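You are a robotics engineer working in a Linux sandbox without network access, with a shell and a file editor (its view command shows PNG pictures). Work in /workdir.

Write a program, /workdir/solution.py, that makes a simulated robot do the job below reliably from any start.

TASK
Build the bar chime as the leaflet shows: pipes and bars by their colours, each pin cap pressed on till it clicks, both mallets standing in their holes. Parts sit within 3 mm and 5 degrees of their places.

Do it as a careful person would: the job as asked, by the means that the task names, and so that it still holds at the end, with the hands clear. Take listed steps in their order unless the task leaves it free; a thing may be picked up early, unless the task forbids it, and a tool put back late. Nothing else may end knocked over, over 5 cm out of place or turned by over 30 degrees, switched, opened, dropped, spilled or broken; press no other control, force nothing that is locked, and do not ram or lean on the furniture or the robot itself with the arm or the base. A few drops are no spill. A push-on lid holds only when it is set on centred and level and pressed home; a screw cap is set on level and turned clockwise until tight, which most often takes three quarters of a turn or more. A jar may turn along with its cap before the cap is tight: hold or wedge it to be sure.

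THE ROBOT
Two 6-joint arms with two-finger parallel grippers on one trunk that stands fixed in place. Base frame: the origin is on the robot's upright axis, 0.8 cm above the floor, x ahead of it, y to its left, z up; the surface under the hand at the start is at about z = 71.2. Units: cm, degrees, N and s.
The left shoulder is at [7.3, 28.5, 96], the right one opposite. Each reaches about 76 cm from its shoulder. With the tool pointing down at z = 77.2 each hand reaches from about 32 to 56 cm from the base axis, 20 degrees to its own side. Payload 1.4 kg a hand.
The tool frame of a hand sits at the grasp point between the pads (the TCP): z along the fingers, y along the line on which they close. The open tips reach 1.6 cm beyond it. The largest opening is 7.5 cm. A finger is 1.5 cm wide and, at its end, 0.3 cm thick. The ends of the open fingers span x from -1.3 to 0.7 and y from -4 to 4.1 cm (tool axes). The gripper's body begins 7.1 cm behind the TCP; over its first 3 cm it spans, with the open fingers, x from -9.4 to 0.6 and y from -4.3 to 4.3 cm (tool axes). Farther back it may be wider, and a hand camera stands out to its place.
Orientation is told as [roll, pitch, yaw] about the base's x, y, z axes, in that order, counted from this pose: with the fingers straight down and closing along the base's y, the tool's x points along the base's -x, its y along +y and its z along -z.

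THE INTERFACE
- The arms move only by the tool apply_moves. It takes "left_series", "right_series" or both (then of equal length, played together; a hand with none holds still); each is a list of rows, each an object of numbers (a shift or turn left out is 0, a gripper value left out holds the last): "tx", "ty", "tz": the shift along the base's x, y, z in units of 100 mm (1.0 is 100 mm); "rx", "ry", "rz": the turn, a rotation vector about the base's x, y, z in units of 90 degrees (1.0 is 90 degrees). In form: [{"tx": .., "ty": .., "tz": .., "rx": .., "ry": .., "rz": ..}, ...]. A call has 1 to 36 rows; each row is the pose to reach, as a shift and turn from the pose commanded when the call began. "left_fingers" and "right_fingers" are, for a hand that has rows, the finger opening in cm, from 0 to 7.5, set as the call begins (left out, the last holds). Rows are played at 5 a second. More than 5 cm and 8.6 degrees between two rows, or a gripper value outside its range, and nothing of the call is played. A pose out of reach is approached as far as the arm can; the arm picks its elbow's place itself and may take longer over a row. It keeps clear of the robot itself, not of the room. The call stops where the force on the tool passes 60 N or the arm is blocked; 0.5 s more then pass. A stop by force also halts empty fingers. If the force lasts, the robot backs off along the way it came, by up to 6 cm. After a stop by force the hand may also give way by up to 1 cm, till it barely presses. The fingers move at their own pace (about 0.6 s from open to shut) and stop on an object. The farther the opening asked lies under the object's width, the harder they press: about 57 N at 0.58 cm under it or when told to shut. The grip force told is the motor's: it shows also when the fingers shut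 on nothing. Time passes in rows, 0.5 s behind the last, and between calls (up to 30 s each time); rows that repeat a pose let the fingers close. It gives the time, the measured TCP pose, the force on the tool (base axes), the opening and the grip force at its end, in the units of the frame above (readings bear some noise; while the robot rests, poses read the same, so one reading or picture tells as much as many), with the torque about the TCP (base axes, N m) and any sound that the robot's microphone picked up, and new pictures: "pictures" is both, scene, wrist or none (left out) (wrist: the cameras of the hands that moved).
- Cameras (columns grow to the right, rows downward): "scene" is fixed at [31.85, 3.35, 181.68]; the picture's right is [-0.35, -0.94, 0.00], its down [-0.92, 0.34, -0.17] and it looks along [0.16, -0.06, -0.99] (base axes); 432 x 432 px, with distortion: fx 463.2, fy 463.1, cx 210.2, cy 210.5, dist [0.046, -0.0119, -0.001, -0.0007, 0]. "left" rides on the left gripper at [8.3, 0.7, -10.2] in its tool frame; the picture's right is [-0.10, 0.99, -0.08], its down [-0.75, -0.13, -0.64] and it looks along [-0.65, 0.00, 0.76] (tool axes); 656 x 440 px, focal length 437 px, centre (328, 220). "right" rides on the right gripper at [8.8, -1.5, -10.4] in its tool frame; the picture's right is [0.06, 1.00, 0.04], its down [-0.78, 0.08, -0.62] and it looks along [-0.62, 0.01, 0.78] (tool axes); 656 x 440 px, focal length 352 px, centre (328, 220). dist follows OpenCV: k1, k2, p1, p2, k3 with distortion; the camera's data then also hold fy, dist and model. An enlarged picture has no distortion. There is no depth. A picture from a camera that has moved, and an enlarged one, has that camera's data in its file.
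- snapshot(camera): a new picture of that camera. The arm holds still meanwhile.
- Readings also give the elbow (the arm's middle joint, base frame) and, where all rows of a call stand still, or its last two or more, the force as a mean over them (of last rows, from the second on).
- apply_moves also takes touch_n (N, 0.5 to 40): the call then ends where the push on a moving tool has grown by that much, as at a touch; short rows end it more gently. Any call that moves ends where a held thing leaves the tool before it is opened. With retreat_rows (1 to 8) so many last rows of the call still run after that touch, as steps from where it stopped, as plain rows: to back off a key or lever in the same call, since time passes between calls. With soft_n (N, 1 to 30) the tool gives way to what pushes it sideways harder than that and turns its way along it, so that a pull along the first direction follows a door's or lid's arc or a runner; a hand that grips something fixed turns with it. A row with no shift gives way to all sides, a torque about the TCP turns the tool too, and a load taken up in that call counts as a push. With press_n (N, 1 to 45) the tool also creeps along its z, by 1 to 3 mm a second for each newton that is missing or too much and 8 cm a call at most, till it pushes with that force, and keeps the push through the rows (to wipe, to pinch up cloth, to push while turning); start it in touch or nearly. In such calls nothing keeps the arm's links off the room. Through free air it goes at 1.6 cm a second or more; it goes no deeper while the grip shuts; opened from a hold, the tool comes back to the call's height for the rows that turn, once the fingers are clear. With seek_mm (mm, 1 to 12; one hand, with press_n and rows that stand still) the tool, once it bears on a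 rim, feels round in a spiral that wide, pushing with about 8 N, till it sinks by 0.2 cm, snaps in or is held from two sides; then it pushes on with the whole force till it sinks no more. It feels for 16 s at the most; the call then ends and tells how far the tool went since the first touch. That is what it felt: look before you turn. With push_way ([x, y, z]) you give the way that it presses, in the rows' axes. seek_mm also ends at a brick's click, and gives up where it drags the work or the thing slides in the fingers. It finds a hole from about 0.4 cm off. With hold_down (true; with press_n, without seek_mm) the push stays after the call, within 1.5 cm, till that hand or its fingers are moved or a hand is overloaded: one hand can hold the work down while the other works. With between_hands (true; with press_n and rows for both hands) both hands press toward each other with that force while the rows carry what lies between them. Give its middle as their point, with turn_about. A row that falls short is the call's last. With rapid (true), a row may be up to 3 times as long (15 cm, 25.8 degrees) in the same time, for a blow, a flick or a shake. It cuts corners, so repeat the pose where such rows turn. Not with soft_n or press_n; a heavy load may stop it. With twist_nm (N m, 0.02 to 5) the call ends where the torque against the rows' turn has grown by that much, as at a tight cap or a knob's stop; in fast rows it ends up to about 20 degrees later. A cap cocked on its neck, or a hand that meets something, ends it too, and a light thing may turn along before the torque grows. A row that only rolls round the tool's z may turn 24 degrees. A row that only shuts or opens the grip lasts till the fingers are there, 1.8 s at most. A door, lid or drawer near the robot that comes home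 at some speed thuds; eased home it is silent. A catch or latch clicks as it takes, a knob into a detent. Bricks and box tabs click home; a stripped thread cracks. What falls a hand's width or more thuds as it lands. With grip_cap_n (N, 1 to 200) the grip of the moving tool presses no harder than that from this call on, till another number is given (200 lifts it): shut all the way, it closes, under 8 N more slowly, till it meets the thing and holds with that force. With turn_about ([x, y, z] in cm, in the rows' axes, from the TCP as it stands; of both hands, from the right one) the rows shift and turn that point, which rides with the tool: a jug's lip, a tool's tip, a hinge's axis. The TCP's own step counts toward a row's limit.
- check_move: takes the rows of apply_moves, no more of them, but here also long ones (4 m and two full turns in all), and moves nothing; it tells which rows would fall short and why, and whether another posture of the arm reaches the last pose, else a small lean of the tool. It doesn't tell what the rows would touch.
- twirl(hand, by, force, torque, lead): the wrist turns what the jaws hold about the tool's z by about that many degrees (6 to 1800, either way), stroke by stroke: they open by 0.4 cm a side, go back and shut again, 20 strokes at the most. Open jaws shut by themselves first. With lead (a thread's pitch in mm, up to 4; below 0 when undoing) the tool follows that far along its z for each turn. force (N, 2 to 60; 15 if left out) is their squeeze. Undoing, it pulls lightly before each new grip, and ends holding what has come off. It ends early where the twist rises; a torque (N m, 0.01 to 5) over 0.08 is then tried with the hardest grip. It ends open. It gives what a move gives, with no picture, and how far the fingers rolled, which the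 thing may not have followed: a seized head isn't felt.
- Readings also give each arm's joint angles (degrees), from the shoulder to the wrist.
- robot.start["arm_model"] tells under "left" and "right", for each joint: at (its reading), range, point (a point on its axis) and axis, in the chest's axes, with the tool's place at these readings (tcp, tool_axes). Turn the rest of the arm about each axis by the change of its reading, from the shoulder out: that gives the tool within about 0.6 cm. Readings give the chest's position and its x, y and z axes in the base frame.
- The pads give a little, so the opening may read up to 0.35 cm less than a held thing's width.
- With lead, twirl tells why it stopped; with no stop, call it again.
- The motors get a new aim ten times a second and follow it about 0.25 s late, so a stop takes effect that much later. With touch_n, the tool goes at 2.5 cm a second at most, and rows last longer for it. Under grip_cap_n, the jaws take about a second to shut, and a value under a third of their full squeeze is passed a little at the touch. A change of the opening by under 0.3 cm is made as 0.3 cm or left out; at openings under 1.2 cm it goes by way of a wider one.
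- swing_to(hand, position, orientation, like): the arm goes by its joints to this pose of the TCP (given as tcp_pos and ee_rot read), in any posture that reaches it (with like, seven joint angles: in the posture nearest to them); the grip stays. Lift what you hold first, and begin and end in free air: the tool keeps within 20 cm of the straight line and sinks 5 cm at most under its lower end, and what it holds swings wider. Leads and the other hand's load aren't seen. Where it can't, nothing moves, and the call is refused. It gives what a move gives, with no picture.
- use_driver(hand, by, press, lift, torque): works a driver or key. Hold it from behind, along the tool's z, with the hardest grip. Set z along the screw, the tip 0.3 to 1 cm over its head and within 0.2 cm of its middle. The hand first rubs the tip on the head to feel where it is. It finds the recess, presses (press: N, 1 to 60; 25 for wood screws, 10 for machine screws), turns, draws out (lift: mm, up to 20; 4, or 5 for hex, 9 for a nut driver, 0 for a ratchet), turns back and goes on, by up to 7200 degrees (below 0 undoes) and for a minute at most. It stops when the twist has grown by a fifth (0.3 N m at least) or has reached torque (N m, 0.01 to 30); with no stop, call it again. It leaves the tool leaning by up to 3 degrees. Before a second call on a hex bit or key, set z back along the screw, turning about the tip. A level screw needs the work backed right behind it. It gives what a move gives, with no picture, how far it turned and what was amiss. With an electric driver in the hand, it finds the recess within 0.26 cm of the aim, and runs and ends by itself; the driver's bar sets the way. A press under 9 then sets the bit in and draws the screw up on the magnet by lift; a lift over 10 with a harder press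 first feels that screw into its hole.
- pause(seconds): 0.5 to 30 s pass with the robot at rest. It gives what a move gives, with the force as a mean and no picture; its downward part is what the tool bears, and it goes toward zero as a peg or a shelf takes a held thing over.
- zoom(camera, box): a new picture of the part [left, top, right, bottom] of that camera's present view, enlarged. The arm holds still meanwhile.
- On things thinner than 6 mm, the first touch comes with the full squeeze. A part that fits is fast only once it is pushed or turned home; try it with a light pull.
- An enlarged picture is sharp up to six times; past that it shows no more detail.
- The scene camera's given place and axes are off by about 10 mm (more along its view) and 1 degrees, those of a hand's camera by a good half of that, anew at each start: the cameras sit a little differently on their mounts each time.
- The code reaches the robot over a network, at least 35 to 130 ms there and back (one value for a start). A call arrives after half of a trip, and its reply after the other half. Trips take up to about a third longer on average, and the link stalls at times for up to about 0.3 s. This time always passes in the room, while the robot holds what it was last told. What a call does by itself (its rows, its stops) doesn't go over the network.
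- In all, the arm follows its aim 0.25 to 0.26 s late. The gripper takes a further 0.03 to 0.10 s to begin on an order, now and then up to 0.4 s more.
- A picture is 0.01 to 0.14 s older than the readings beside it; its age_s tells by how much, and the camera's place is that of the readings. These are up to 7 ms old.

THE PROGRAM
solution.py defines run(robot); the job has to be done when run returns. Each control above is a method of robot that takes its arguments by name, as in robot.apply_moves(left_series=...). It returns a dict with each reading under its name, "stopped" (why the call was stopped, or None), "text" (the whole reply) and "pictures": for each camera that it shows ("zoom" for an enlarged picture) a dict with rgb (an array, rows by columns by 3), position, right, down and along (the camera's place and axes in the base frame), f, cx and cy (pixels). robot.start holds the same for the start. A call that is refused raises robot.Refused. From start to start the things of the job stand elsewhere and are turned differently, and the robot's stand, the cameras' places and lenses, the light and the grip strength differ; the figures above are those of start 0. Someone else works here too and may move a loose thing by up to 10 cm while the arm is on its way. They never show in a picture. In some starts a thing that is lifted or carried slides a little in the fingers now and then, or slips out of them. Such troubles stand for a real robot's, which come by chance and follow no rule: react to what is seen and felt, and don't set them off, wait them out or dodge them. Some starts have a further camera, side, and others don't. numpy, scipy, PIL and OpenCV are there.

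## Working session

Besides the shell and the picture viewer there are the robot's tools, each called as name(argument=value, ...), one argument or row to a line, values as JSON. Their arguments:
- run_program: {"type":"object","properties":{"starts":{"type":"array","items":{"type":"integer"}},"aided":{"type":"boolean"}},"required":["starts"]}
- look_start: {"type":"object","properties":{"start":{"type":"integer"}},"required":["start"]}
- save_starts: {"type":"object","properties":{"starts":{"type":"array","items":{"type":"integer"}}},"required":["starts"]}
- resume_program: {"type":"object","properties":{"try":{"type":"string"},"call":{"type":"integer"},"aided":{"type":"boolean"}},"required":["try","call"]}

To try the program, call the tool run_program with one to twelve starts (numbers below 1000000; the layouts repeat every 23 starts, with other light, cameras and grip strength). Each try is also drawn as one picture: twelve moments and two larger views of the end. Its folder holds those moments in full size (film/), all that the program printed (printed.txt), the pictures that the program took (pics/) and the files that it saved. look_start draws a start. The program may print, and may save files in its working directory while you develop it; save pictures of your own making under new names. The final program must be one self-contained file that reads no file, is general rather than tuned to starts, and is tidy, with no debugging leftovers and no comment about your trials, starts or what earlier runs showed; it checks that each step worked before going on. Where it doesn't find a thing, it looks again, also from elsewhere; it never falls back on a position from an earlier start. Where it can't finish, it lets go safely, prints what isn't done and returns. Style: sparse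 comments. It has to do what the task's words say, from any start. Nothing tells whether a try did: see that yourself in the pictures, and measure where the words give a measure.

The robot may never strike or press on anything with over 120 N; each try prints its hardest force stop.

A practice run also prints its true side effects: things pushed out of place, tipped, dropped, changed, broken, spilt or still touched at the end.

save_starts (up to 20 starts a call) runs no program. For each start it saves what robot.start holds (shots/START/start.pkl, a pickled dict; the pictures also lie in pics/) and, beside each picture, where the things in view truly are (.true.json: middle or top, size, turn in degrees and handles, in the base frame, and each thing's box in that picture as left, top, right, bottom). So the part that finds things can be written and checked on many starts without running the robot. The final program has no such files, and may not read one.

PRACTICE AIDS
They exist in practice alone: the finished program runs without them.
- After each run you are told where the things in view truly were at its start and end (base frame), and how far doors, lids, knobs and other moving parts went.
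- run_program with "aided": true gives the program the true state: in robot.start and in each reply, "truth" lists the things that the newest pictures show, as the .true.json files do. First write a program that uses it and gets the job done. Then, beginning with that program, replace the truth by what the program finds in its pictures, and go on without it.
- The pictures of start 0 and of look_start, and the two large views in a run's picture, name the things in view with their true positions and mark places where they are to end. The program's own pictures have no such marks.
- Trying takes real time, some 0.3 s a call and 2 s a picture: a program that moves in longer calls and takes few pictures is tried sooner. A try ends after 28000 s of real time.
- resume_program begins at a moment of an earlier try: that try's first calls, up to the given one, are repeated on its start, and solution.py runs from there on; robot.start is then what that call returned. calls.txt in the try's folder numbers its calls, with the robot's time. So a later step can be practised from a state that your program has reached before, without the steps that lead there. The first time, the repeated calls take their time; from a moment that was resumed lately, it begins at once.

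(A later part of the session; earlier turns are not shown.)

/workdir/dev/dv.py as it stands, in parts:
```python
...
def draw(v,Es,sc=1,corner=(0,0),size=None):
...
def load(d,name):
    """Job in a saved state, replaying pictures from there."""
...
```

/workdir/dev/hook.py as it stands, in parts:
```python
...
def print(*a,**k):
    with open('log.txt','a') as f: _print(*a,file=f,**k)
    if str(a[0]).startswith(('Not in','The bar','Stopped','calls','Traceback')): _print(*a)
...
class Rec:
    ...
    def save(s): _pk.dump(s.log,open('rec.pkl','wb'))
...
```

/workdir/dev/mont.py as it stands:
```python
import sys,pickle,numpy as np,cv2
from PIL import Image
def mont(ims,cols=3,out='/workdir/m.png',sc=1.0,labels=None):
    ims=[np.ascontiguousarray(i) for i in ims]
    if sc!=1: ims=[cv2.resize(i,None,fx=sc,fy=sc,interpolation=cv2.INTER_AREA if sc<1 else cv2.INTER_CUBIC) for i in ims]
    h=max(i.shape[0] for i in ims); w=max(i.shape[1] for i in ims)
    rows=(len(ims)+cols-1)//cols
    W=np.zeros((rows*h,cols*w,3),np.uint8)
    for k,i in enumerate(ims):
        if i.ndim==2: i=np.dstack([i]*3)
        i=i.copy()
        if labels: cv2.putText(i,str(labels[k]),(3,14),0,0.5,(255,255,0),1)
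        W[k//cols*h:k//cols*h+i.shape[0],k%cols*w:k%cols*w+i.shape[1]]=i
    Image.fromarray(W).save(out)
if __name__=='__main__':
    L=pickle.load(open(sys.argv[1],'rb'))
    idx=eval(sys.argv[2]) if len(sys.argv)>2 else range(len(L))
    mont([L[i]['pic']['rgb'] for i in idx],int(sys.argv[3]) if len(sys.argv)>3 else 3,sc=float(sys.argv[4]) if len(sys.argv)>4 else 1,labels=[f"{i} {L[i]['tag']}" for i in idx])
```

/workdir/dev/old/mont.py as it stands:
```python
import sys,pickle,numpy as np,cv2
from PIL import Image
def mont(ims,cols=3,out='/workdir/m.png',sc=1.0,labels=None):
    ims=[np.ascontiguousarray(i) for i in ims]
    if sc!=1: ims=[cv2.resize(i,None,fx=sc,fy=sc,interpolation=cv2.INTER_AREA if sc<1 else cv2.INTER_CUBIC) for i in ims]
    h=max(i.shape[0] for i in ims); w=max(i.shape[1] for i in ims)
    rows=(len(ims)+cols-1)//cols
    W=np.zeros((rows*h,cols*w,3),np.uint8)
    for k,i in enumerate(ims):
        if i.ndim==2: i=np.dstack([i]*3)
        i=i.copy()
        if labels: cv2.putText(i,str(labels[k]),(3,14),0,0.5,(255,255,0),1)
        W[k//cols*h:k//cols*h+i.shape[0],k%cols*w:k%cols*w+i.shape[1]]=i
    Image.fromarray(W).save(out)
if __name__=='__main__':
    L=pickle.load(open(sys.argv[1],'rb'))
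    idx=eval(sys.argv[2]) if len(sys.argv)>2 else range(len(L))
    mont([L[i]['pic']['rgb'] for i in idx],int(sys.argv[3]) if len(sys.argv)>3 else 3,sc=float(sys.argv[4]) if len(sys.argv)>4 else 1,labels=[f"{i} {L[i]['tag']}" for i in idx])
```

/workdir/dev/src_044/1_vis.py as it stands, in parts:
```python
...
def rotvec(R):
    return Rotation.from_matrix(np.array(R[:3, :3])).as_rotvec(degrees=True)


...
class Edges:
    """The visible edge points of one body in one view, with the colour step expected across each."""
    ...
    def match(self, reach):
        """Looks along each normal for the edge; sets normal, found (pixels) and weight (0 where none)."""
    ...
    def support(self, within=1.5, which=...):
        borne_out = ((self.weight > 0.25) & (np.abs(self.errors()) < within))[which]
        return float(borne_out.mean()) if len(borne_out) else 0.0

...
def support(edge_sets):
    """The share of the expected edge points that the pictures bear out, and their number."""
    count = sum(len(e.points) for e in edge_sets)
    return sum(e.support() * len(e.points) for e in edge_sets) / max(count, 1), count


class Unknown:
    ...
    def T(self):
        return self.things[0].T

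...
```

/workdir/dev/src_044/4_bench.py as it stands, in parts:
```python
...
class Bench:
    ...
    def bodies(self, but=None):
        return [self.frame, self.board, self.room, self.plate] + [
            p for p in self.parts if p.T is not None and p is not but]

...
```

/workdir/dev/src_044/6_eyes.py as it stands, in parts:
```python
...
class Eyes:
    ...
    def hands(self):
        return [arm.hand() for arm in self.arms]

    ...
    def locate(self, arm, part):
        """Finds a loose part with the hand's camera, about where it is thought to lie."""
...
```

```bash
cd /workdir; cat src/2_kit.py src/4_bench.py
```

```text
# ---------------------------------------------------------------- the kit (cm, at scale 1)

COLOURS = ("red", "orange", "yellow", "green", "blue", "purple")
PAINT = ((200, 54, 40), (235, 112, 45), (230, 200, 55), (60, 150, 70), (55, 80, 180), (122, 60, 180))
BAR_PAINT = ((195, 42, 32), (205, 108, 22), (234, 223, 62), (49, 137, 66), (53, 101, 230), (174, 86, 225))
VIVID = (0.45, 0.52, 0.38, 0.3, 0.22, 0.2)
WOOD, BROWN, STEEL, FELT = (225, 180, 135), (165, 85, 65), (150, 150, 155), (105, 130, 110)
WHITE, SHADE, BLACK = (235, 230, 230), (45, 40, 35), (30, 30, 30)

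FRAME_SIZE = (12.96, 29.32, 7.79)
WALL, PITCH, PAD_TOP, NEAR_PIN, FAR_PIN = 2.283, 4.1, 1.476, 1.83, 1.24
PIN_X = (5.259, 4.968, 4.680, 4.316, 4.054, 3.736)
MALLET_HOLE, CAP_GAP = (4.935, 13.535), 0.15
MAT, RAIL, STAND = 1.33, 0.89, 2.87
STANDS = ((-0.96, -23.84), (-0.96, -32.41))
PIPE_HEIGHTS = (7.33, 6.47, 5.71, 4.76, 4.18, 3.43)
BAR_LENGTHS = (19.03, 18.01, 16.95, 15.61, 14.67, 13.52)
ROUGH_DECK_Z = 80.6  # table, mat and frame; the hands' cameras measure it
CELL = 0.125


def frame_solids(s):
    """The frame about the middle of its deck: x towards the mallet holes, y towards red."""
    width, length, height = np.array(FRAME_SIZE) * s
    solids = [Box(0, 0, width, length - 2 * WALL * s, -0.74 * s, 0, WOOD)]
    for side in (1, -1):
        solids.append(Box(0, side * (length - WALL * s) / 2, width, WALL * s, -height, 0, BROWN))
        solids.append(Round(MALLET_HOLE[0] * s, side * MALLET_HOLE[1] * s, 0.435 * s, -0.01, 0.005, SHADE))
    for i, paint in enumerate(PAINT):
        y, top = (2.5 - i) * PITCH * s, PAD_TOP * s
        solids.append(Round(0, y, 1.2 * s, -0.01, 0.005, SHADE))
        for x, pin in ((-PIN_X[i] * s, NEAR_PIN * s), (PIN_X[i] * s, FAR_PIN * s)):
            solids += [Box(x, y, 1.1 * s, 2.44 * s, 0, 1.319 * s, BROWN),
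                       Box(x, y, 1.1 * s, 2.44 * s, 1.319 * s, top, paint),
                       Round(x, y, 0.227 * s, top, top + pin - 0.12 * s, STEEL)]
    return solids


def board_solids(s):
    """The mat that holds the frame, with its cleats, rails and stands, in the frame's axes."""
    z = -FRAME_SIZE[2] * s
    strips = [(x, 28.44, 0.9, 20.96, RAIL) for x in (-8.57, -18.11)]
    for side in (1, -1):
        strips += [(-16.68, side * 4.77, 9.08, 0.9, RAIL), (side * 7.01, 0, 0.89, 23.43, 0.71),
                   (0, side * 15.23, 8.98, 0.89, 0.71)]
    return ([Box(-7.66 * s, 0, 30.52 * s, 81.95 * s, z - MAT * s, z, FELT)]
            + [Box(x * s, y * s, a * s, b * s, z, z + h * s, WOOD) for x, y, a, b, h in strips]
            + [Round(x * s, y * s, 1.29 * s, z, z + STAND * s, WOOD) for x, y in STANDS])


def room_solids(s):
    """The table, and the space kept free for the leaflet and the side walls, in the frame's axes."""
    z = -(FRAME_SIZE[2] + MAT) * s
    return ([Box(0, 0, 200, 300, z - 20, z, BACKDROP, False), Box(35, 0, 30, 70, z, z + 45, WHITE, False)]
            + [Box(0, y, 300, 40, z, z + 100, BACKDROP, False) for y in (-81, 81)])


def find_frame(view):
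    """The frame's rough pose: a drawing of it from above is matched against the flattened picture."""
    cell = 0.3
    xs, ys = np.meshgrid(np.arange(-24, 25) * cell, np.arange(-51, 52) * cell, indexing="ij")
    above = View(dict(rgb=np.zeros((1, 1, 3)), position=(0, 0, 500), right=(1, 0, 0), down=(0, -1, 0),
                      along=(0, 0, -1), f=500, cx=0, cy=0))
    drawn = [Body(frame_solids(1) + [Box(0, 0, 40, 40, -9, -8, FELT)], pose())]
    pattern = cast(above, above.project(np.c_[xs.ravel(), ys.ravel(), 0 * xs.ravel()]), drawn)[2]

    def tints(rgb):
        light = np.log(cv2.GaussianBlur(rgb.astype(np.float32), (0, 0), 0.8) + DIM)
        return light - 0.6 * light.mean(2, keepdims=True)

    pattern = tints(pattern.reshape(xs.shape + (3,)))
    steps = np.arange(-190, 191) * cell
    grid = np.stack(np.meshgrid(steps, steps, [0], indexing="ij"), -1)[:, :, 0]
    tries = []
    for yaw in range(-180, 180, 4):
        T = pose((50, 5, ROUGH_DECK_Z), turn((0, 0, yaw)))
        score = cv2.matchTemplate(tints(view.sample(view.project(carry(T, grid)))), pattern, cv2.TM_CCOEFF_NORMED)
        i, j = np.unravel_index(score.argmax(), score.shape)
        tries.append((score[i, j], T @ pose(grid[i + 24, j + 51])))
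    return max(tries, key=lambda t: t[0])


def beads(bottom, top, radius):
    """Spheres (x, y, z, radius) along the z axis."""
    return [(0, 0, z, radius) for z in np.linspace(bottom, top, int((top - bottom) / 0.8) + 2)]


class Part(Body):
    """A loose part about the point by which it is gripped; its z is up when it sits in its place.

    width: between the fingers; length: from the origin down to its lower end; bite: how far beyond the TCP
    the origin is held; seat: its place in the frame's axes; entry: how far it sinks from the first touch to there;
    rests: the ways it can lie, each with the origin's height, so many usual ones first; spins: the turns about z
    that change nothing; play: how far it may be off when it is let go in its place.
    """

    is_round = True
    spins = range(0, 360, 15)
    shifts = (0,)
    tilts = (-45, -35, -25, -12, 0, 10, 18, 25, 32, 39, 45, 52, 60, 70, 90, 125, 140)
    colour = None
    drop = 0.0
    reach = 0.9
    usual = 1
    half_hidden = (0,)

    def __init__(self, name, solids, spheres):
        super().__init__(solids)
        self.name, self.spheres, self.done = name, np.array(spheres), False
        self.foot, self.play = -UP * self.length, hinged(loose(0.3, 3), UP * self.length)
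        choices = list(itertools.product(self.tilts, self.shifts, self.bites))
        self.grips = np.array([pose((shift, 0, 0), facing(0, tilt)) @ pose((0, 0, -bite))
                               for tilt, shift, bite in choices])
        self.grip_costs = np.array([min(abs(tilt - 15) / 32, 1.8) ** 2 + max(abs(shift) / 6, 1.8 * abs(shift) - 5.7)
                                    + 8 * (bite - self.bites[0]) for tilt, shift, bite in choices])

    def mouths(self):
        """Where along the frame's x the part meets its hole or pins, and how far it sinks there."""
        return [(0, self.entry)]

    def spun_like(self, T):
        """The present pose, turned about its axis to be nearest to T."""
        return min((spun(self.T, angle) for angle in self.spins), key=lambda S: np.linalg.norm(offset(S, T)[3:]))

    def variants(self):
        """The poses that look like the present one from afar."""
        return [self.T]


def lying(lean, height, step):
    return [(turn((0, 0, yaw)) @ turn((0, lean, 0)), height) for yaw in range(0, 360, step)]


class Pipe(Part):
    bites = (0.8,)
    drop = 0.6

    def __init__(self, i, s):
        half, self.length, self.width = 0.55 * s, (PIPE_HEIGHTS[i] - 0.55) * s, 2.76 * s
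        solids = [Round(0, 0, 1.14 * s, -self.length, -half, (95, 100, 95)),
                  Round(0, 0, 1.39 * s, -half, half, PAINT[i]),
                  Round(0, 0, 1.145 * s, half - 0.005, half + 0.005, WHITE),
                  Round(0, 0, s, half - 0.01, half + 0.01, (80, 80, 85))]
        solids[0].gleam = 1.1
        super().__init__(COLOURS[i] + " pipe", solids, beads(1.1 - self.length, -0.5, 1.4 * s))
        self.colour, self.paint, self.entry = i, PAINT[i], self.length - half
        self.seat = pose((0, (2.5 - i) * PITCH * s, half))
        self.rests = [(np.eye(3), self.length), (turn((180, 0, 0)), half)] + lying(90 - 14 / self.entry, 1.42 * s, 15)
        self.set_downs = self.rests[:1] + self.rests[2::4]

    def variants(self):
        return [nudged(self.T, [0, 0, 0, 0, 0, yaw]) for yaw in range(0, 360, 15 if abs(self.T[2, 2]) < 0.5 else 360)]


class Bar(Part):
    bites = (1.1, 1.35)
    reach = 2.5
    usual = 45
    half_hidden = (0, -4.5, 4.5)
    is_round = False
    spins = (0, 180)
    tilts = (-38, -25, -12, 0, 10, 18, 25, 32, 39)

    def __init__(self, i, s):
        self.length, self.width, self.span = 0.38 * s, 2.465 * s, BAR_LENGTHS[i] * s
        self.shifts = [0] + [side * x for x in (2, 3.5, 0.33 * self.span, self.span / 2 - 0.8) for side in (-1, 1)]
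        solids = [Box(0, 0, self.span, self.width, -self.length, self.length, BAR_PAINT[i])]
        solids += [Round(x * PIN_X[i] * s, 0, 0.36 * s, self.length - 0.005, self.length + 0.005, SHADE)
                   for x in (1, -1)]
        spheres = [(x * (self.span / 2 - 0.3), y * s, 0, self.length)
                   for x in np.linspace(-1, 1, 19) for y in (-0.9, 0, 0.9)]
        super().__init__(COLOURS[i] + " bar", solids, spheres)
        self.colour, self.paint, self.entry = i, BAR_PAINT[i], NEAR_PIN * s
        self.seat = pose((0, (2.5 - i) * PITCH * s, PAD_TOP * s + self.length))
        flat = lying(0, self.length, 4)[:self.usual]
        self.rests = flat + [(R @ turn((90, 0, 0)), self.width / 2) for R, _ in flat]
        self.set_downs = flat[::9]
        self.pins = np.array([(-PIN_X[i], NEAR_PIN), (PIN_X[i], FAR_PIN)]) * s

    def mouths(self):
        return self.pins

    def variants(self):
        return [raised(self.T, z) @ pose(R=turn((0, lean, 0))) for z in (-0.8, -0.4, 0, 0.3) for lean in (0, -6, 6)]


class Cap(Part):
    bites = (1.15, 1.4)
    pushed = 0

    def __init__(self, s):
        self.length, self.width = 0.9 * s, 1.335 * s
        solids = [Round(0, 0, 0.668 * s, -self.length, 0.21 * s, WHITE),
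                  Round(0, 0, 0.668 * s, 0.21 * s, 0.435 * s, WHITE, 0.482 * s),
                  Round(0, 0, 0.33 * s, -self.length - 0.005, -self.length + 0.005, WHITE)]
        super().__init__("pin cap", solids, [(0, 0, -0.23 * s, 0.7 * s)])
        self.seat, self.entry = None, (NEAR_PIN - 0.76 - CAP_GAP) * s
        self.rests = [(np.eye(3), self.length), (turn((180, 0, 0)), 0.435 * s)] + lying(90, 0.668 * s, 10)
        self.set_downs = self.rests[:1] + self.rests[2::6]

    def variants(self):
        x, y, z = carry(self.T, self.spheres[0, :3])
        return [pose((x, y, z - self.width / 2 + height), R) for R, height in self.rests]


class Mallet(Part):
    bites = (0.5, 0.85)
    tilts = (-25, -12, 0, 10, 20, 30, 40, 50, 60, 70, 80, 90)

    def __init__(self, s):
        self.length, self.width = 16.1 * s, 2.17 * s
        solids = [Round(0, 0, 0.37 * s, -self.length, -1.02 * s, (215, 160, 105)), Ball(0, 1.08 * s, BLACK)]
        super().__init__("mallet", solids, beads(0.4 - self.length, -1, 0.45 * s) + [(0, 0, 0, 1.08 * s)])
        self.seat, self.entry = None, STAND * s
        self.play = hinged(loose((0.06, 0.06, 0.3), 3), UP * (self.length - self.entry / 2))
        self.rests = lying(87.5, 1.08 * s, 4)
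        self.set_downs = self.rests[::15]

    def leans(self, upright):
        """The ways it may lean in a socket."""
        foot = pose((0, 0, -self.length))
        return [upright @ foot @ pose(R=turn((x, y, 0))) @ inv(foot)
                for x in np.linspace(-3, 3, 5) for y in np.linspace(-3, 3, 5)]


# ---------------------------------------------------------------- what lies where

def hinged(spread, lever):
    """A pose covariance given about a pivot, moved to the point that lies at lever from it."""
    A = np.eye(6)
    A[:3, 3:] = np.radians(np.cross(np.eye(3), lever)).T
    return A @ spread @ A.T


class Bench:
    """The frame, its surroundings and the parts, as far as they have been seen."""

    def __init__(self, T, s):
        self.T, self.s = T, s
        self.frame, self.board, self.room = (Body(f(s), T) for f in (frame_solids, board_solids, room_solids))
        self.plate, self.trunk = Body([Box(0, 0, 31, 89.2, 77, 83, BLACK)], pose()), Body(trunk_solids(), pose())
        self.deck_z, self.mat_z = T[2, 3], T[2, 3] - FRAME_SIZE[2] * s
        self.pipes, self.bars = [Pipe(i, s) for i in range(6)], [Bar(i, s) for i in range(6)]
        self.caps, self.mallets = [Cap(s) for _ in range(6)], [Mallet(s) for _ in range(2)]
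        self.parts = self.pipes + self.bars + self.caps + self.mallets
        cap, mallet = self.caps[0], self.mallets[0]
        self.pins = [bar.seat @ pose((bar.pins[0, 0], 0, bar.length + CAP_GAP * s + cap.length)) for bar in self.bars]
        self.holes = [pose((MALLET_HOLE[0] * s, side * MALLET_HOLE[1] * s, mallet.length - mallet.entry))
                      for side in (1, -1)]
        self.stands = [pose((x * s, y * s, mallet.length - FRAME_SIZE[2] * s)) for x, y in STANDS]
        self.misses = []
        self.unseen = [Body([Box(-14, 0, 46, 90, -9, 1, FELT, False), Box(-1, -28, 5, 15, -9, 10.5, FELT, False)], T)]

    def next_part(self):
        """The part whose turn it is by the leaflet, with its seat set; None when all are in place."""
        for part in self.pipes + self.bars:
            if not part.done:
                return part
        for kind, seats in ((self.caps, self.pins), (self.mallets, self.holes)):
            left = [part for part in kind if not part.done]
            if left:
                seat = next(s for s in seats if not any(p.done and p.seat is s for p in kind))
                part = min((p for p in left if p.T is not None), default=left[0], key=lambda p: (
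                    self.times_missed(p, p.T), p.seat is not seat, np.hypot(*offset(p.T, self.T @ seat)[:2])))
                part.seat = seat
                return part
        return None

    def forget(self):
        """Drops what is known of the loose parts."""
        self.unseen = []
        for part in self.parts:
            if not part.done and not self.on_pin(part):
                part.T, part.seat = None, None if part.colour is None else part.seat

    def shift(self, step):
        """Follows a shift of the board with all that is fitted to it."""
        motion = nudged(self.T, step) @ inv(self.T)
        for body in [self, self.frame, self.board] + [part for part in self.parts if part.done]:
            body.T = motion @ body.T

    def seats(self, part):
        """The poses in which such a part can sit in the frame."""
        return self.T @ {Cap: self.pins, Mallet: self.holes}.get(type(part), [part.seat])

    def mouth(self, part):
        """Where the part's foot enters its hole or meets its pins."""
        return carry(self.T @ part.seat, part.foot) + UP * part.entry

    def at_seat(self, part, point):
        return np.linalg.norm(self.seats(part)[:, :3, 3] - point, axis=1).min() < 0.6

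    def on_pin(self, part):
        """Whether the part is a cap that stands on the pin that it is meant for."""
        known = isinstance(part, Cap) and part.T is not None and part.seat is not None
        return known and max(self.off_seat(part)[:2]) < 0.6

    def off_seat(self, part):
        """How far the part's middle is beside and above its place (cm), and how far it leans (degrees)."""
        shift = (part.T - self.T @ part.seat) @ [0, 0, (part.low[2] + part.high[2]) / 2, 1]
        return np.hypot(*shift[:2]), shift[2], np.linalg.norm(swing(part.T[:3, 2], UP))

    def area(self):
        """Points all over the part of the table where things may lie."""
        return carry(self.T, [(x, y, -8) for x in range(-34, 15, 2) for y in range(-48, 49, 2)])
< truncated lines 308-309 >
...:
        return [self.frame, self.board, self.room, self.plate] + [
            p for p in self.parts if p.T is not None and p is not but]

    def gaps(self, centres, radii, but=None, most=2.0):
        """For sets of spheres, the least gap to each body."""
        bodies = self.bodies(but) + [self.trunk] + self.unseen
        return np.stack([body.gaps(centres, radii, most).min(-1) for body in bodies], -1)

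    def lift_off(self, part):
        """The shifts by which a part leaves its place: straight up, but first out from under the robot's base plate."""
        centres = carry(part.T, part.spheres[:, :3])
        if standing_mallet(part) or part.T[2, 3] > self.deck_z:
            return [UP * max(part.entry + 1.5, RISE)]
        if isinstance(part, Bar):
            shifts = np.outer(np.arange(0, 14, 0.5), part.T[:3, 0] * [1, 1, 0] * np.sign(part.T[0, 0]))
            beside = centres * [1, 1, 0] + self.plate.solids[0].middle + shifts[:, None]
            out = shifts[np.argmax(self.plate.gaps(beside, part.spheres[:, 3], 2.2).min(1))]
            if out.any():
                return [UP * 0.5, out + UP * 0.7, out + UP * RISE]
        return [UP * RISE]

    def off_mat(self, points):
        """How far points lie outside the mat's outline; below 0 inside."""
        mat = self.board.solids[0]
        return (np.abs(carry(inv(self.T), points) - mat.middle) - mat.half)[..., :2].max(-1)

    def resting(self, view, part, pixel, rests):
        """The poses in which a part whose origin shows at this pixel may lie."""
        fitted = [self.frame] + [bar for bar in self.bars if bar.done]
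        under = view.T[2, 3] + view.rays(pixel)[2] * cast(view, pixel[None], fitted)[0][0]
        poses = [T for T in self.seats(part) if np.linalg.norm(view.on_level(pixel, T[2, 3]) - T[:3, 3]) < 0.6]
        for R, height in rests:
            if under > self.deck_z - 0.1:
                levels = [under, self.deck_z + 2.5] if isinstance(part, Bar) else [under]
            elif self.off_mat(view.on_level(pixel, self.mat_z + height)) > 0.3:
                levels = [self.mat_z - MAT * self.s]
            else:
                levels = [self.mat_z + RAIL * self.s * isinstance(part, Bar)]
            poses += [pose(view.on_level(pixel, level + height), R) @ pose((x, 0, 0))
                      for level in levels for x in part.half_hidden]
        return poses

    def doubt(self, view, part):
        """How far a resting part may be from its guessed pose; only a close view tells its height and lean."""
        if np.linalg.norm(view.T[:3, 3] - part.T[:3, 3]) < 24:
            return loose(0.5, 4) if isinstance(part, (Bar, Mallet)) else loose((0.5, 0.5, 0.15), (0.5, 0.5, 10))
        if standing_mallet(part):
            return hinged(loose(0.15, 3), part.T[:3, 2] * part.length)
        return loose((0.5, 0.5, 0.02), (0.1, 0.1, 10))

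    def best_fit(self, view, part, guesses, reach, hands):
        """Fits the likeliest of some guessed poses, each within reach (cm); gives how well it fits and the pose."""
        known, others, ranked, fits = part.T, self.bodies(part) + hands, [], [(0, None)]
        for part.T in guesses:
            scale = view.scale(part.T[:3, 3])
            edges = Edges(view, part, hands, spacing=3, limit=100)
            shift, score = edges.best_shift(reach * scale, 1 + int(max(reach, 0.6) * scale / 16))
            ranked.append((score + 0.1 * abs(part.T[2, 2]), view.shifted(part.T, shift)))
        for _, part.T in sorted(ranked, key=lambda r: -r[0])[:8]:
            edge_sets = refine([Unknown([part], self.doubt(view, part))],
                               lambda: [Edges(view, part, others, spacing=3, limit=400)], (8, 5, 3, 2))
            share, count = support(edge_sets)
            if isinstance(part, Bar):  # only the ends and holes tell the bars apart
                share = (share + edge_sets[0].support(2.5, abs(edge_sets[0].tangents[:, 0]) < 0.7)) / 2
            if isinstance(part, Pipe):  # the edges of a shiny tube are faint
                share = (share + paint_match(view, part, others)) / 2
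            if count > (20 if standing_mallet(part) else 60) and (known is not None or self.plausible(part, part.T)):
                fits.append((share, part.T))
                if share > 0.95:
                    break
        part.T = known
        return max(fits, key=lambda f: f[0])

    def fit_cap(self, view, cap, hands):
        """As best_fit, for a close view of a cap, which may be as grey as the table."""
        known, others, ranked, fits = cap.T, self.bodies(cap) + hands, [], [(0, None)]
        field = grain(view.rgb, 0.006)
        view.rgb, view.gain = cv2.GaussianBlur(view.rgb, (0, 0), 0.8), 3.0

        def merit(length):
            return length / 5 + 0.1 * (cap.T[:3, 2] @ known[:3, 2] > 0.9)

        for cap.T in cap.variants():
            shift, length = Edges(view, cap, hands, spacing=3, limit=150).best_run(field, 55)
            ranked.append((merit(length), view.shifted(cap.T, shift)))
        for _, cap.T in sorted(ranked, key=lambda r: -r[0])[:8]:
            refine([Unknown([cap], self.doubt(view, cap))], lambda: [Edges(view, cap, others, spacing=3)], (4, 3, 3, 2))
            if self.plausible(cap, cap.T):
                fits.append((merit(Edges(view, cap, hands, spacing=2).best_run(field, 0)[1]), cap.T))
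        cap.T = known
        return max(fits, key=lambda f: f[0])

    def plausible(self, part, T):
        """Whether the part at T stays out of all else."""
        spheres = part.spheres[-5:] if isinstance(part, Mallet) else part.spheres
        centres, radii = carry(T, spheres[:, :3]), spheres[:, 3]
        ignored = [self.room, self.frame] if self.at_seat(part, T[:3, 3]) else [self.room]
        return all(body.gaps(centres, radii, 0).min() > (-0.9 if body is self.board else -0.6)
                   for body in self.bodies(part) if body not in ignored)

    def hue_errors(self, view, part, T, hands):
        """How far (radians) the picture's hue is from each of the six paints, where the part's own should show."""
        pixels, painted = paint_cover(view, part, T, self.bodies(part) + hands)
        tint = view.tint_at(pixels[painted]) if painted.any() else 0
        paints, least = (PAINT, 0.4) if isinstance(part, Pipe) else (BAR_PAINT, 0.7)
        return hue_gap(tint, paints) + np.pi * (abs(tint) < least * VIVID[part.colour])

    def search(self, view, hands):
        """Looks for the parts whose places aren't known: in sockets and seats, lying as usual, then in any way."""
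        xs, ys = np.meshgrid(np.arange(-36, 21, CELL), np.arange(-56, 56, CELL), indexing="ij")
        pixels = view.project(carry(self.T, np.stack([xs, ys, np.full_like(xs, self.mat_z + 1 - self.deck_z)], -1)))
        flat, some = view.sample(pixels), pixels[::12, ::12].reshape(-1, 2)
        table = some[view.inside(some) & (cast(view, some, self.bodies() + hands)[1] == id(self.room.solids[0]))]
        if len(table) > 30:
            view.tint = chroma(np.median(view.sample(table), axis=0))
        tints = (chroma(flat) - view.tint) * view.inside(pixels)

        def painted_spots(kind):
            spots = np.vstack([pixels[patches(tints, part)] for part in kind])
            again = np.triu(cdist(spots, spots) < 5, 1).any(0)
            return [spot for spot in spots[~again] if self.known_paint(view, spot, 0.4) < 0.1]

        for socket in self.stands + self.holes:
            for mallet in missing(self.mallets)[:1]:
                share, T = self.best_fit(view, mallet, mallet.leans(self.T @ socket), 0.2, hands)
                mallet.T = T if share > 0.6 and dark(view, view.project(T[:3, 3])) else None
        for part in missing([part for part in self.pipes + self.bars if not part.done][:1]):
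            share, T = self.best_fit(view, part, self.seats(part), 0.2, hands)
            part.T = T if share > 0.6 and self.hue_errors(view, part, T, hands)[part.colour] < 0.35 else None
        self.assign(view, self.bars, painted_spots(self.bars), hands, as_usual=True)
        collars = [spot for spot in pixels[rings(flat, 1.25, 0.78)] if self.known_paint(view, spot, 1.35) < 0.4]
        self.assign(view, self.pipes, collars, hands, as_usual=True)
        for kind in (self.bars, self.pipes):
            self.assign(view, kind, painted_spots(kind), hands)
        heads = [spot for spot in pixels[rings(flat, 1.08, 0.7)] if dark(view, spot)]
        self.assign(view, self.mallets, heads, hands)
        poses = [T for spot in pixels[rings(flat, 0.68, 0.45)] for T in self.caps_at(view, spot, hands)]
        for T in sorted(poses, key=lambda T: self.times_missed(self.caps[0], T)):
            for cap in missing(self.caps)[:1]:
                cap.T = T if self.plausible(cap, T) and self.times_missed(cap, T) < 2 else None

    def surroundings(self, view, pixel, radius, hands):
        """The pixel and a ring round it (cm), and what the known things put there."""
        turns = np.arange(8) * np.pi / 4
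        ring = np.c_[np.cos(turns), np.sin(turns)] * radius * view.scale(view.on_level(pixel, self.mat_z))
        pixels = np.vstack([pixel, pixel + ring])
        return pixels, *cast(view, pixels, self.bodies() + hands)

    def known_paint(self, view, pixel, radius):
        """The share of a ring round this pixel in which known things account for its colour."""
        pixels, _, _, drawn = self.surroundings(view, pixel, radius, [])
        return np.mean((hue_gap(view.tint_at(pixels), drawn) < 0.55) & (abs(chroma(drawn)) > 0.45))

    def caps_at(self, view, pixel, hands):
        """A cap's pose, if the round spot at this pixel is white and stands free on a known surface."""
        pixels, depths, owners, _ = self.surroundings(view, pixel, 0.9, hands)
        grounds = [id(body.solids[0]) for body in [self.room, self.board, self.frame] + self.bars]
        on_pin = self.at_seat(self.caps[0], view.on_level(pixel, self.deck_z + self.pins[0][2, 3]))
        stands = on_pin or owners[0] in grounds
        face = 0.45 * pixel + 0.55 * pixels
        middle, rim, ground = (np.median(view.sample(some).mean(1)) for some in (face[:1], face[1:], pixels[1:]))
        if (stands and view.inside(pixels).all() and np.sum(abs(depths - depths[0]) > 3.5) < 3
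                and abs(view.tint_at(0.6 * pixel + 0.4 * pixels)) < 0.16 and not dark(view, face[:2])
                and max(middle, rim) > (1.2 if owners[0] == grounds[1] else 0.85) * ground):
            bore_up = int(middle < 0.85 * rim)
            return self.resting(view, self.caps[0], pixel, [self.caps[0].rests[bore_up]])[:1]
        return []

    def times_missed(self, part, T):
        return sum(name == part.name and np.linalg.norm(point - T[:3, 3]) < 1.2 for name, point in self.misses)

    def assign(self, view, kind, spots, hands, as_usual=False):
        """Gives the missing parts of one kind the poses at these pixels that fit best, all taken together."""
        parts, places, fits = missing(kind), [], {}
        merits = np.zeros((len(parts), len(parts) * len(spots)))
        for (row, part), spot in itertools.product(enumerate(parts), spots):
            if isinstance(part, Bar) and hue_gap(view.tint_at(spot), part.paint) > 0.6:
                continue
            guesses = self.resting(view, part, spot, part.rests[:part.usual if as_usual else None])
            share, T = self.best_fit(view, part, guesses, part.reach, hands)
            least = 0.45 if as_usual or isinstance(part, Bar) else 0.58
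            if share < least or self.times_missed(part, T) > (0 if as_usual else 1):
                continue
            error = 0 if part.colour is None else self.hue_errors(view, part, T, hands)[part.colour]
            merit = (share - 2 * error ** 2) / (1 + self.times_missed(part, T))
            places.append(T[:2, 3])
            column = (cdist(places, places[-1:]) < 1.5).argmax()
            if error < 0.5 and merit > merits[row, column]:
                merits[row, column], fits[row, column] = merit, T
        for cell in sorted(zip(*linear_sum_assignment(merits, maximize=True)), key=lambda cell: -merits[cell]):
            if cell in fits and self.plausible(parts[cell[0]], fits[cell]):
                parts[cell[0]].T = fits[cell]


def dark(view, pixels):
    return view.sample(np.atleast_2d(pixels)).max() < 0.55 * np.median(view.rgb[::20, ::20])


def standing_mallet(part):
    return isinstance(part, Mallet) and part.T[2, 2] > 0.9


def missing(parts):
    return [part for part in parts if part.T is None]


def paint_cover(view, part, T, others):
    """Pixels round a part at T where no known thing has much the same paint, and which should show its own."""
    solid = next(s for s in part.solids if tuple(s.colour) == part.paint)
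    alike = [id(s) for body in others for s in body.solids
             if tuple(s.colour) in PAINT + BAR_PAINT and hue_gap(chroma(s.colour), part.paint) < 0.7]
    box = view.project(carry(T, solid.corners + 0.5 * unit(solid.corners)))
    pixels = np.stack(np.meshgrid(*np.linspace(box.min(0), box.max(0), 32).T), -1).reshape(-1, 2)
    pixels = pixels[view.inside(pixels) & ~np.isin(cast(view, pixels, others)[1], alike)]
    return pixels, cast(view, pixels, [Body(part.solids, T)] + others)[1] == id(solid)


def paint_match(view, part, others):
    """The correlation between where the part's paint should show and where it does."""
    pixels, painted = paint_cover(view, part, part.T, others)
    if painted.all() or not painted.any():
        return 0.0
    amount = (chroma(view.sample(pixels)) / chroma(part.paint)).real
    return unit(amount - amount.mean()) @ unit(painted - painted.mean())


def patches(tints, part):
    """The cells of a flattened picture at the middles of the largest patches of the part's paint."""
    mask = (hue_gap(tints, part.paint) < 0.45) & (abs(tints) > VIVID[part.colour])
    _, _, stats, middles = cv2.connectedComponentsWithStats(
        cv2.morphologyEx(mask.astype(np.uint8), cv2.MORPH_CLOSE, np.ones((5, 5))))
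    area, extent = stats[1:, 4] * CELL ** 2, stats[1:, 2:4].max(1) * CELL
    area = area * (area > 8 if isinstance(part, Bar) else extent < 6)
    chosen = [k for k in np.argsort(-area)[:7] if area[k] > 0.4]
    return tuple(middles[1:][chosen, ::-1].astype(int).T)


def rings(flat, radius, least):
    """The cells of a flattened picture round which the edges run in a circle, the roundest first."""
    field = grain(flat, 0.02)
    steps = np.arange(-14, 15) * CELL
    around = steps + 1j * steps[:, None]
    ring = abs(abs(around) - radius) < 0.2
    kernel = ring * np.exp(2j * np.angle(around)) / ring.sum()
    roundness = cv2.filter2D(field.real, -1, kernel.real) + cv2.filter2D(field.imag, -1, kernel.imag)
    peaks = (roundness == cv2.dilate(roundness, np.ones((13, 13)))) & (roundness > least)
    return tuple(np.argwhere(peaks)[np.argsort(-roundness[peaks])].T)
```

```bash
cd /workdir/dev; cat > b2.py <<'E'
from dv import *
d=sys.argv[1]; ims=[]
for n in sys.argv[2:]:
    J,S=load(d,f'lo_{n}'); B=J.bench; p=B.parts[S['part']]; a=J.arms[S['arm']]; T0=p.T; V=[]
    o=J.look; J.look=lambda *k:(V.append(o(*k)),V[-1])[1]
    try: J.locate(a,p)
    except Trouble as t: print(t)
    E=Edges(V[0],p,B.bodies()+J.hands()); E.match(2); print(n,p.name,T0[:3,3],'->',p.T[:3,3],rotvec(p.T),'%.2f'%E.support(),'mat',B.mat_z)
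    im=draw(V[0],[E]); ims.append(cv2.resize(im,(656,440)))
Image.fromarray(np.vstack([np.hstack(ims[i:i+2]) for i in range(0,len(ims),2)])).save('/workdir/m.png')
E
ls ../runs/044_start121/lo_* | tr '\n' ' '; python b2.py 044_start121 281 302 322 359
```

```text
../runs/044_start121/lo_107.pkl ../runs/044_start121/lo_129.pkl ../runs/044_start121/lo_151.pkl ../runs/044_start121/lo_173.pkl ../runs/044_start121/lo_209.pkl ../runs/044_start121/lo_233.pkl ../runs/044_start121/lo_257.pkl ../runs/044_start121/lo_281.pkl ../runs/044_start121/lo_302.pkl ../runs/044_start121/lo_322.pkl ../runs/044_start121/lo_359.pkl ../runs/044_start121/lo_381.pkl ../runs/044_start121/lo_403.pkl ../runs/044_start121/lo_439.pkl ../runs/044_start121/lo_460.pkl ../runs/044_start121/lo_481.pkl ../runs/044_start121/lo_503.pkl ../runs/044_start121/lo_525.pkl ../runs/044_start121/lo_546.pkl ../runs/044_start121/lo_582.pkl ../runs/044_start121/lo_63.pkl ../runs/044_start121/lo_642.pkl ../runs/044_start121/lo_85.pkl 281 green bar [19.1  47.45 75.48] -> [19.3  47.67 75.56] [-4.98 -2.22 33.67] 0.95 mat 74.12879311966894
302 green bar [19.42 46.79 75.47] -> [19.6  46.92 75.64] [-4.13 -1.73 32.03] 0.88 mat 74.12879311966894
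322 green bar [19.91 45.73 75.4 ] -> [19.71 45.92 76.03] [ 0.87  0.81 30.36] 0.82 mat 74.12879311966894
359 green bar [39.92  6.89 75.41] -> [39.91  6.81 74.64] [-0.19  0.74 -1.23] 1.00 mat 74.12879311966894
```

View /workdir/m.png

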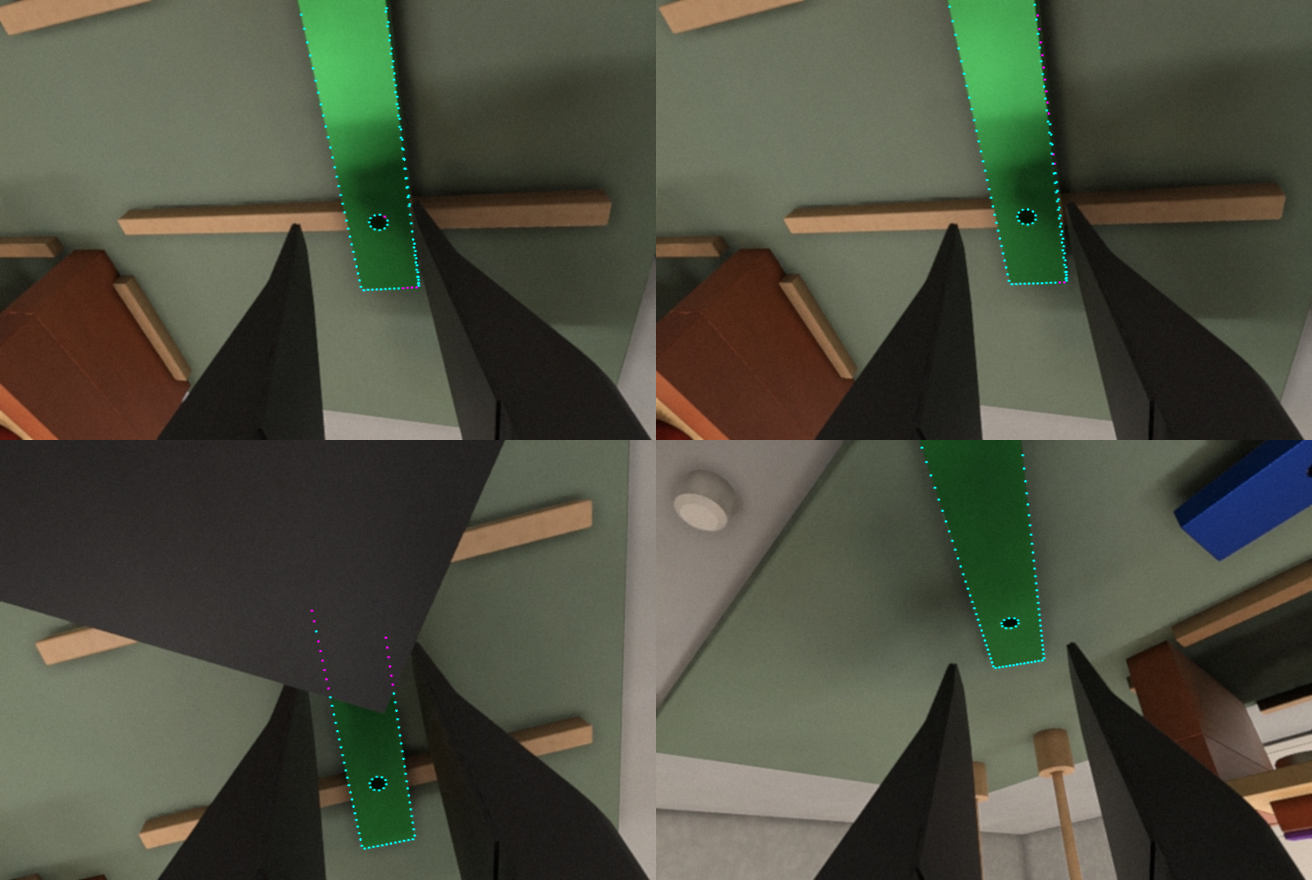

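```bash
cd /workdir; for d in dev/src_*; do echo $d $(grep -h -A1 "^def trunk_solids" -A2 $d/3_arm.py | tail -1); done; sed -n '/^554 /,/^681 /p' runs/044_start17/log.txt | cut -c1-200;  sed -n '/^619 /,/^789 /p' runs/044_start40/log.txt | cut -c1-200
```

```text
dev/src_025 return [Box(0, 0, 35.6, 87.6, 77, 84, BLACK), Box(-2, 0, 16, 60, 84, 97, BLACK), Round(-4, 0, 4, 84, 160, BLACK),
dev/src_028 return [Box(0, 0, 37, 87.6, 77, 84.7, BLACK), Box(-2, 0, 16, 60, 84, 97, BLACK), Round(-4, 0, 4, 84, 160, BLACK),
dev/src_032 return [Box(0, 0, 37, 87.6, 77, 84.7, BLACK), Box(-2, 0, 16, 60, 84, 97, BLACK), Round(-4, 0, 4, 84, 160, BLACK),
dev/src_035 return [Box(0, 0, 37, 91, 77, 84.7, BLACK), Box(-2, 0, 16, 60, 84, 97, BLACK), Round(-4, 0, 4, 84, 160, BLACK),
dev/src_036 return [Box(0, 0, 37, 91, 77, 84.7, BLACK), Box(-2, 0, 16, 60, 84, 97, BLACK), Round(-4, 0, 4, 84, 160, BLACK),
dev/src_037 return [Box(0, 0, 37, 91, 77, 84.7, BLACK), Box(-2, 0, 16, 60, 84, 97, BLACK), Round(-4, 0, 4, 84, 160, BLACK),
dev/src_039 return [Box(0, 0, 37, 91, 77, 84.7, BLACK), Box(-2, 0, 16, 60, 84, 97, BLACK), Round(-4, 0, 4, 84, 160, BLACK),
dev/src_040 return [Box(0, 0, 37, 91, 77, 84.7, BLACK), Box(-2, 0, 16, 60, 84, 97, BLACK), Round(-4, 0, 4, 84, 160, BLACK),
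dev/src_041 return [Box(0, 0, 37, 91, 77, 84.7, BLACK), Box(-2, 0, 16, 60, 84, 97, BLACK), Round(-4, 0, 4, 84, 160, BLACK),
dev/src_042 return [Box(0, 0, 37, 91, 77, 84.7, BLACK), Box(-2, 0, 16, 60, 84, 97, BLACK), Round(-4, 0, 4, 84, 160, BLACK),
dev/src_044 return [Box(0, 0, 37, 91, 77, 84.7, BLACK), Box(-2, 0, 16, 60, 84, 97, BLACK), Round(-4, 0, 4, 84, 160, BLACK),
554 mallet right (50, 0, 0.5)  1160.0
   dip (2.4, -0.15) [-0.05  0.05 -0.16] [-0.08  0.08  0.24]
   moved [-0.17 -0.16 -0.26] width -0.18 hold [0.04 0.   0.06 0.   0.25 0.  ]
   dip (2.6, 1.5) [-0.33  0.   -0.44] [-0.32  0.07 -0.61]
   sight 568  [0.98, 0.96, 1.0, 0.87, 0.26] foot [0.28 0.51 1.  ] lean [-1.2 -0.5] dhold [-0.   0.   0.1  0.1 -2.  -0. ] lag [-0.36  0.02 -0.54]
   dip (1.2, np.float64(-0.95)) [-0.12  0.1  -0.44] [0.   0.13 0.28]
   sight 573  [0.98, 0.93, 0.0, 0.88, 0.24] foot [ 0.3  -0.04 -0.21] lean [0.  0.1] dhold [-0.  -0.   0.   0.1  0.4 -0. ] lag [0.1  0.2  0.26]
   sight 577  [1.0, 0.93, 0.8, 0.86, 0.23] foot [ 0.12  0.09 -0.08] lean [-1.1 -0.6] dhold [ 0.   0.  -0.   0.1 -0.1  0. ] lag [0.62 0.69 0.65]
   dip (2.6, 1.5) [-0.02  0.01 -0.2 ] [-0.28  0.04 -0.68]
   sight 582  [1.0, 0.98, 0.0, 0.86, 0.3] foot [-0.25 -0.26  1.41] lean [1.2 0.8] dhold [ 0.  -0.   0.   0.   0.2  0. ] lag [-0.33 -0.01 -0.59]
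   dip (1.2, np.float64(-0.95)) [-0.1   0.06  0.25] [-0.11  0.14  0.29]
   sight 587  [1.0, 0.9, 0.0, 0.86, 0.23] foot [ 0.1  -0.03 -0.17] lean [-0.1  0.2] dhold [-0.   0.   0.   0.1  0.3 -0. ] lag [-0.03  0.15  0.29]
   sight 591  [1.0, 0.9, 0.6, 0.85, 0.21] foot [-0.07  0.08 -0.1 ] lean [-0.8 -0.4] dhold [-0.   0.  -0.   0.   0.2  0.1] lag [0.58 0.61 0.66]
   dip (2.6, 1.5) [-0.1   0.11  0.07] [-0.21 -0.03 -0.55]
   sight 596  [1.0, 0.96, 0.0, 0.86, 0.23] foot [-0.2  -0.22  1.36] lean [0.9 1. ] dhold [-0.  -0.   0.   0.1  0.1 -0.1] lag [-0.23 -0.07 -0.49]
   dip (1.2, np.float64(-0.95)) [-0.06 -0.05  0.23] [0.03 0.1  0.25]
   sight 601  [0.98, 0.91, 1.0, 0.88, 0.24] foot [ 0.02 -0.27 -0.1 ] lean [0.5 0.4] dhold [ 0.   0.  -0.1 -0.   0.9  0.1] lag [0.08 0.12 0.24]
   sight 605  [1.0, 0.9, 0.43, 0.87, 0.17] foot [-0.09 -0.26 -0.07] lean [-0.5 -0.1] dhold [-0.   0.   0.   0.2 -0.  -0.1] lag [0.62 0.49 0.6 ]
   dip (2.6, 1.5) [-0.24 -0.01 -0.24] [-0.24 -0.04 -0.38]
   sight 610  [1.0, 1.0, 0.0, 0.86, 0.27] foot [-0.36 -0.42  1.71] lean [1.4 1. ] dhold [ 0.  -0.1  0.   0.1  0.2  0. ] lag [-0.28 -0.08 -0.31]
   dip (1.2, np.float64(-0.95)) [-0.16  0.02 -0.13] [0.06 0.14 0.41]
   sight 615  [1.0, 0.92, 0.67, 0.87, 0.23] foot [-0.01 -0.24 -0.12] lean [0.5 0.7] dhold [ 0.   0.  -0.   0.1  1.1 -0.1] lag [0.11 0.19 0.39]
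   sight 619  [1.0, 0.92, 0.43, 0.85, 0.16] foot [-0.04 -0.28 -0.15] lean [-0.3  0. ] dhold [-0.  -0.   0.  -0.   0.1  0. ] lag [0.66 0.54 0.77]
   dip (2.6, 1.5) [-0.27 -0.01 -0.44] [-0.24 -0.19 -0.5 ]
   sight 624  [1.0, 1.0, 1.0, 0.9, 0.21] foot [-0.4  -0.56  1.41] lean [1.5 1.1] dhold [-0.   0.  -0.   0.1  0.1 -0.1] lag [-0.24 -0.21 -0.44]
   dip (1.2, np.float64(-0.95)) [-0.16  0.08 -0.33] [0.02 0.28 0.32]
   sight 629  [1.0, 0.91, 0.29, 0.89, 0.17] foot [-0.03  0.12 -0.1 ] lean [-0.   0.3] dhold [ 0.   0.  -0.   0.1  0.6 -0.1] lag [0.12 0.34 0.3 ]
   sight 633  [1.0, 0.9, 0.43, 0.85, 0.2] foot [-0.01  0.1  -0.29] lean [-1.2 -0.4] dhold [ 0.  -0.   0.1 -0.  -0.1  0.1] lag [0.73 0.68 0.68]
   dip (2.6, 1.5) [-0.19 -0.   -0.12] [-0.22  0.06 -0.38]
   sight 638  [0.97, 0.97, 0.43, 0.87, 0.2] foot [-0.37 -0.14  1.6 ] lean [0.8 0.7] dhold [-0.  -0.  -0.   0.   0.1 -0. ] lag [-0.23  0.04 -0.34]
   dip (1.2, np.float64(-0.95)) [-0.18  0.1   0.  ] [-0.09  0.1  -0.  ]
   sight 643  [1.0, 0.92, 0.14, 0.86, 0.19] foot [ 0.15 -0.21 -0.65] lean [0.1 0.3] dhold [-0.  -0.   0.   0.1 -0.1 -0. ] lag [-0.17  0.03  0.01]
   sight 647  [1.0, 0.91, 0.71, 0.87, 0.23] foot [ 0.39 -0.4  -2.58] lean [-0.1  0.3] dhold [-0.  -0.  -0.  -0.  -0.3 -0.1] lag [-0.23 -0.09 -0.1 ]
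   sight 656  [1.0, 0.87, 0.25, 0.87, 0.23] foot [ 0.05  0.01 -2.91] lean [-1.6 -0. ] dhold  lag [0.48 0.27 0.37]
   sight 666  [0.24, 0.82, 0.29, 0.87, 0.76] foot [-0.07 -0.01 -2.82] lean [ 2.1 -0.1] dhold  lag [0.03 0.09 0.32]
EVENT 668 ['stopped in row 3 (right hand): the held thing left the tool; the commanded pose is now the measured one']
Looking again: right arm: stopped in row 3 (right hand): the held thing left the tool; the commanded pose is now the measured one.
SURVEY 681 malm 4,-14,12.9
kept 681 call 681
681 mallet left (50, 0, 0.5)  1337.9
619 mallet right (50, 0, 0.5)  1327.4
   dip (2.4, -0.15) [-0.05 -0.02  0.15] [-0.05 -0.01  0.33]
   moved [ 0.12 -0.12 -0.22] width -0.09 hold [ 0.1   0.    0.14  0.    0.24 -0.  ]
   dip (2.6, 1.5) [-0.25 -0.07 -0.25] [-0.3  -0.07 -0.43]
   sight 633  [0.98, 0.98, 0.73, 0.87, 0.93] foot [-0.59  0.06  1.14] lean [1.5 0.2] dhold [-0.1  0.   0.1 -0.   0.8  0.1] lag [-0.3  -0.1  -0.37]
   dip (1.2, np.float64(-0.95)) [-0.11  0.04 -0.  ] [-0.04  0.05 -0.24]
   sight 638  [0.98, 0.92, 0.67, 0.87, 0.94] foot [ 0.33 -0.26 -0.9 ] lean [-0.4  0.8] dhold [-0.  -0.   0.   0.1 -0.3 -0.1] lag [-0.09 -0.04 -0.22]
   sight 642  [0.98, 0.88, 0.0, 0.87, 0.9] foot [ 0.2  -0.17 -2.62] lean [-0.3  0.5] dhold [ 0.  -0.  -0.   0.   0.2  0. ] lag [-0.1   0.01 -0.15]
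   sight 651  [1.0, 0.86, 0.0, 0.86, 0.91] foot [ 0.01 -0.08 -2.78] lean [-0.5  2.7] dhold  lag [0.26 0.11 0.34]
   sight 661  [0.99, 0.89, 0.0, 0.87, 0.9] foot [ 0.03 -0.07 -2.83] lean [-0.7  3.1] dhold  lag [0.04 0.24 0.28]
   sight 671  [0.99, 0.87, 0.0, 0.88, 0.9] foot [ 0.02 -0.09 -2.87] lean [-0.8  2.9] dhold  lag [0.31 0.47 0.65]
   sight 681  [1.0, 0.87, 0.0, 0.87, 0.91] foot [-0.04 -0.1  -2.79] lean [2.5 3.7] dhold  lag [0.34 0.49 0.57]
   sight 691  [1.0, 0.88, 0.0, 0.9, 0.92] foot [ 0.02 -0.09 -2.96] lean [-0.8  2.8] dhold  lag [0.09 0.33 0.56]
   sight 701  [0.99, 0.86, 0.0, 0.9, 0.93] foot [ 0.01 -0.1  -2.96] lean [-1.   2.8] dhold  lag [0.04 0.26 0.57]
   sight 711  [1.0, 0.86, 0.0, 0.88, 0.91] foot [ 0.02 -0.09 -2.85] lean [-0.9  2.8] dhold  lag [-0.04  0.17  0.22]
   sight 721  [1.0, 0.88, 0.0, 0.89, 0.92] foot [ 0.02 -0.1  -2.86] lean [-1.   2.6] dhold  lag [0.2  0.37 0.58]
   sight 731  [0.99, 0.87, 0.0, 0.9, 0.9] foot [ 0.03 -0.09 -2.94] lean [-1.4  2.6] dhold  lag [-0.07  0.17  0.14]
   sight 741  [0.97, 0.85, 0.0, 0.9, 0.93] foot [ 0.03 -0.09 -2.96] lean [-1.4  2.6] dhold  lag [-0.03  0.11  0.17]
   sight 751  [0.96, 0.87, 0.0, 0.9, 0.93] foot [ 0.03 -0.08 -2.86] lean [-1.2  2.5] dhold  lag [0.12 0.26 0.3 ]
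   sight 761  [1.0, 0.87, 0.0, 0.89, 0.93] foot [ 0.05 -0.06 -2.88] lean [-1.3  2.4] dhold  lag [0.09 0.32 0.54]
   sight 771  [0.97, 0.88, 0.0, 0.87, 0.9] foot [-0.   -0.08 -2.78] lean [0.5 2.9] dhold  lag [0.02 0.18 0.32]
   sight 778  [0.97, 1.0, 0.86, 0.86, 0.67, 0.79] foot [-0.03 -0.07 -2.75] lean [0.5 2.9] dhold  lag [0.03 0.06 0.35]
Looking again: a mallet doesn't stand upright.
SURVEY 789 malm 5,-13,12.9
kept 789 call 789
789 mallet left (50, 0, 0.5)  1603.5
```

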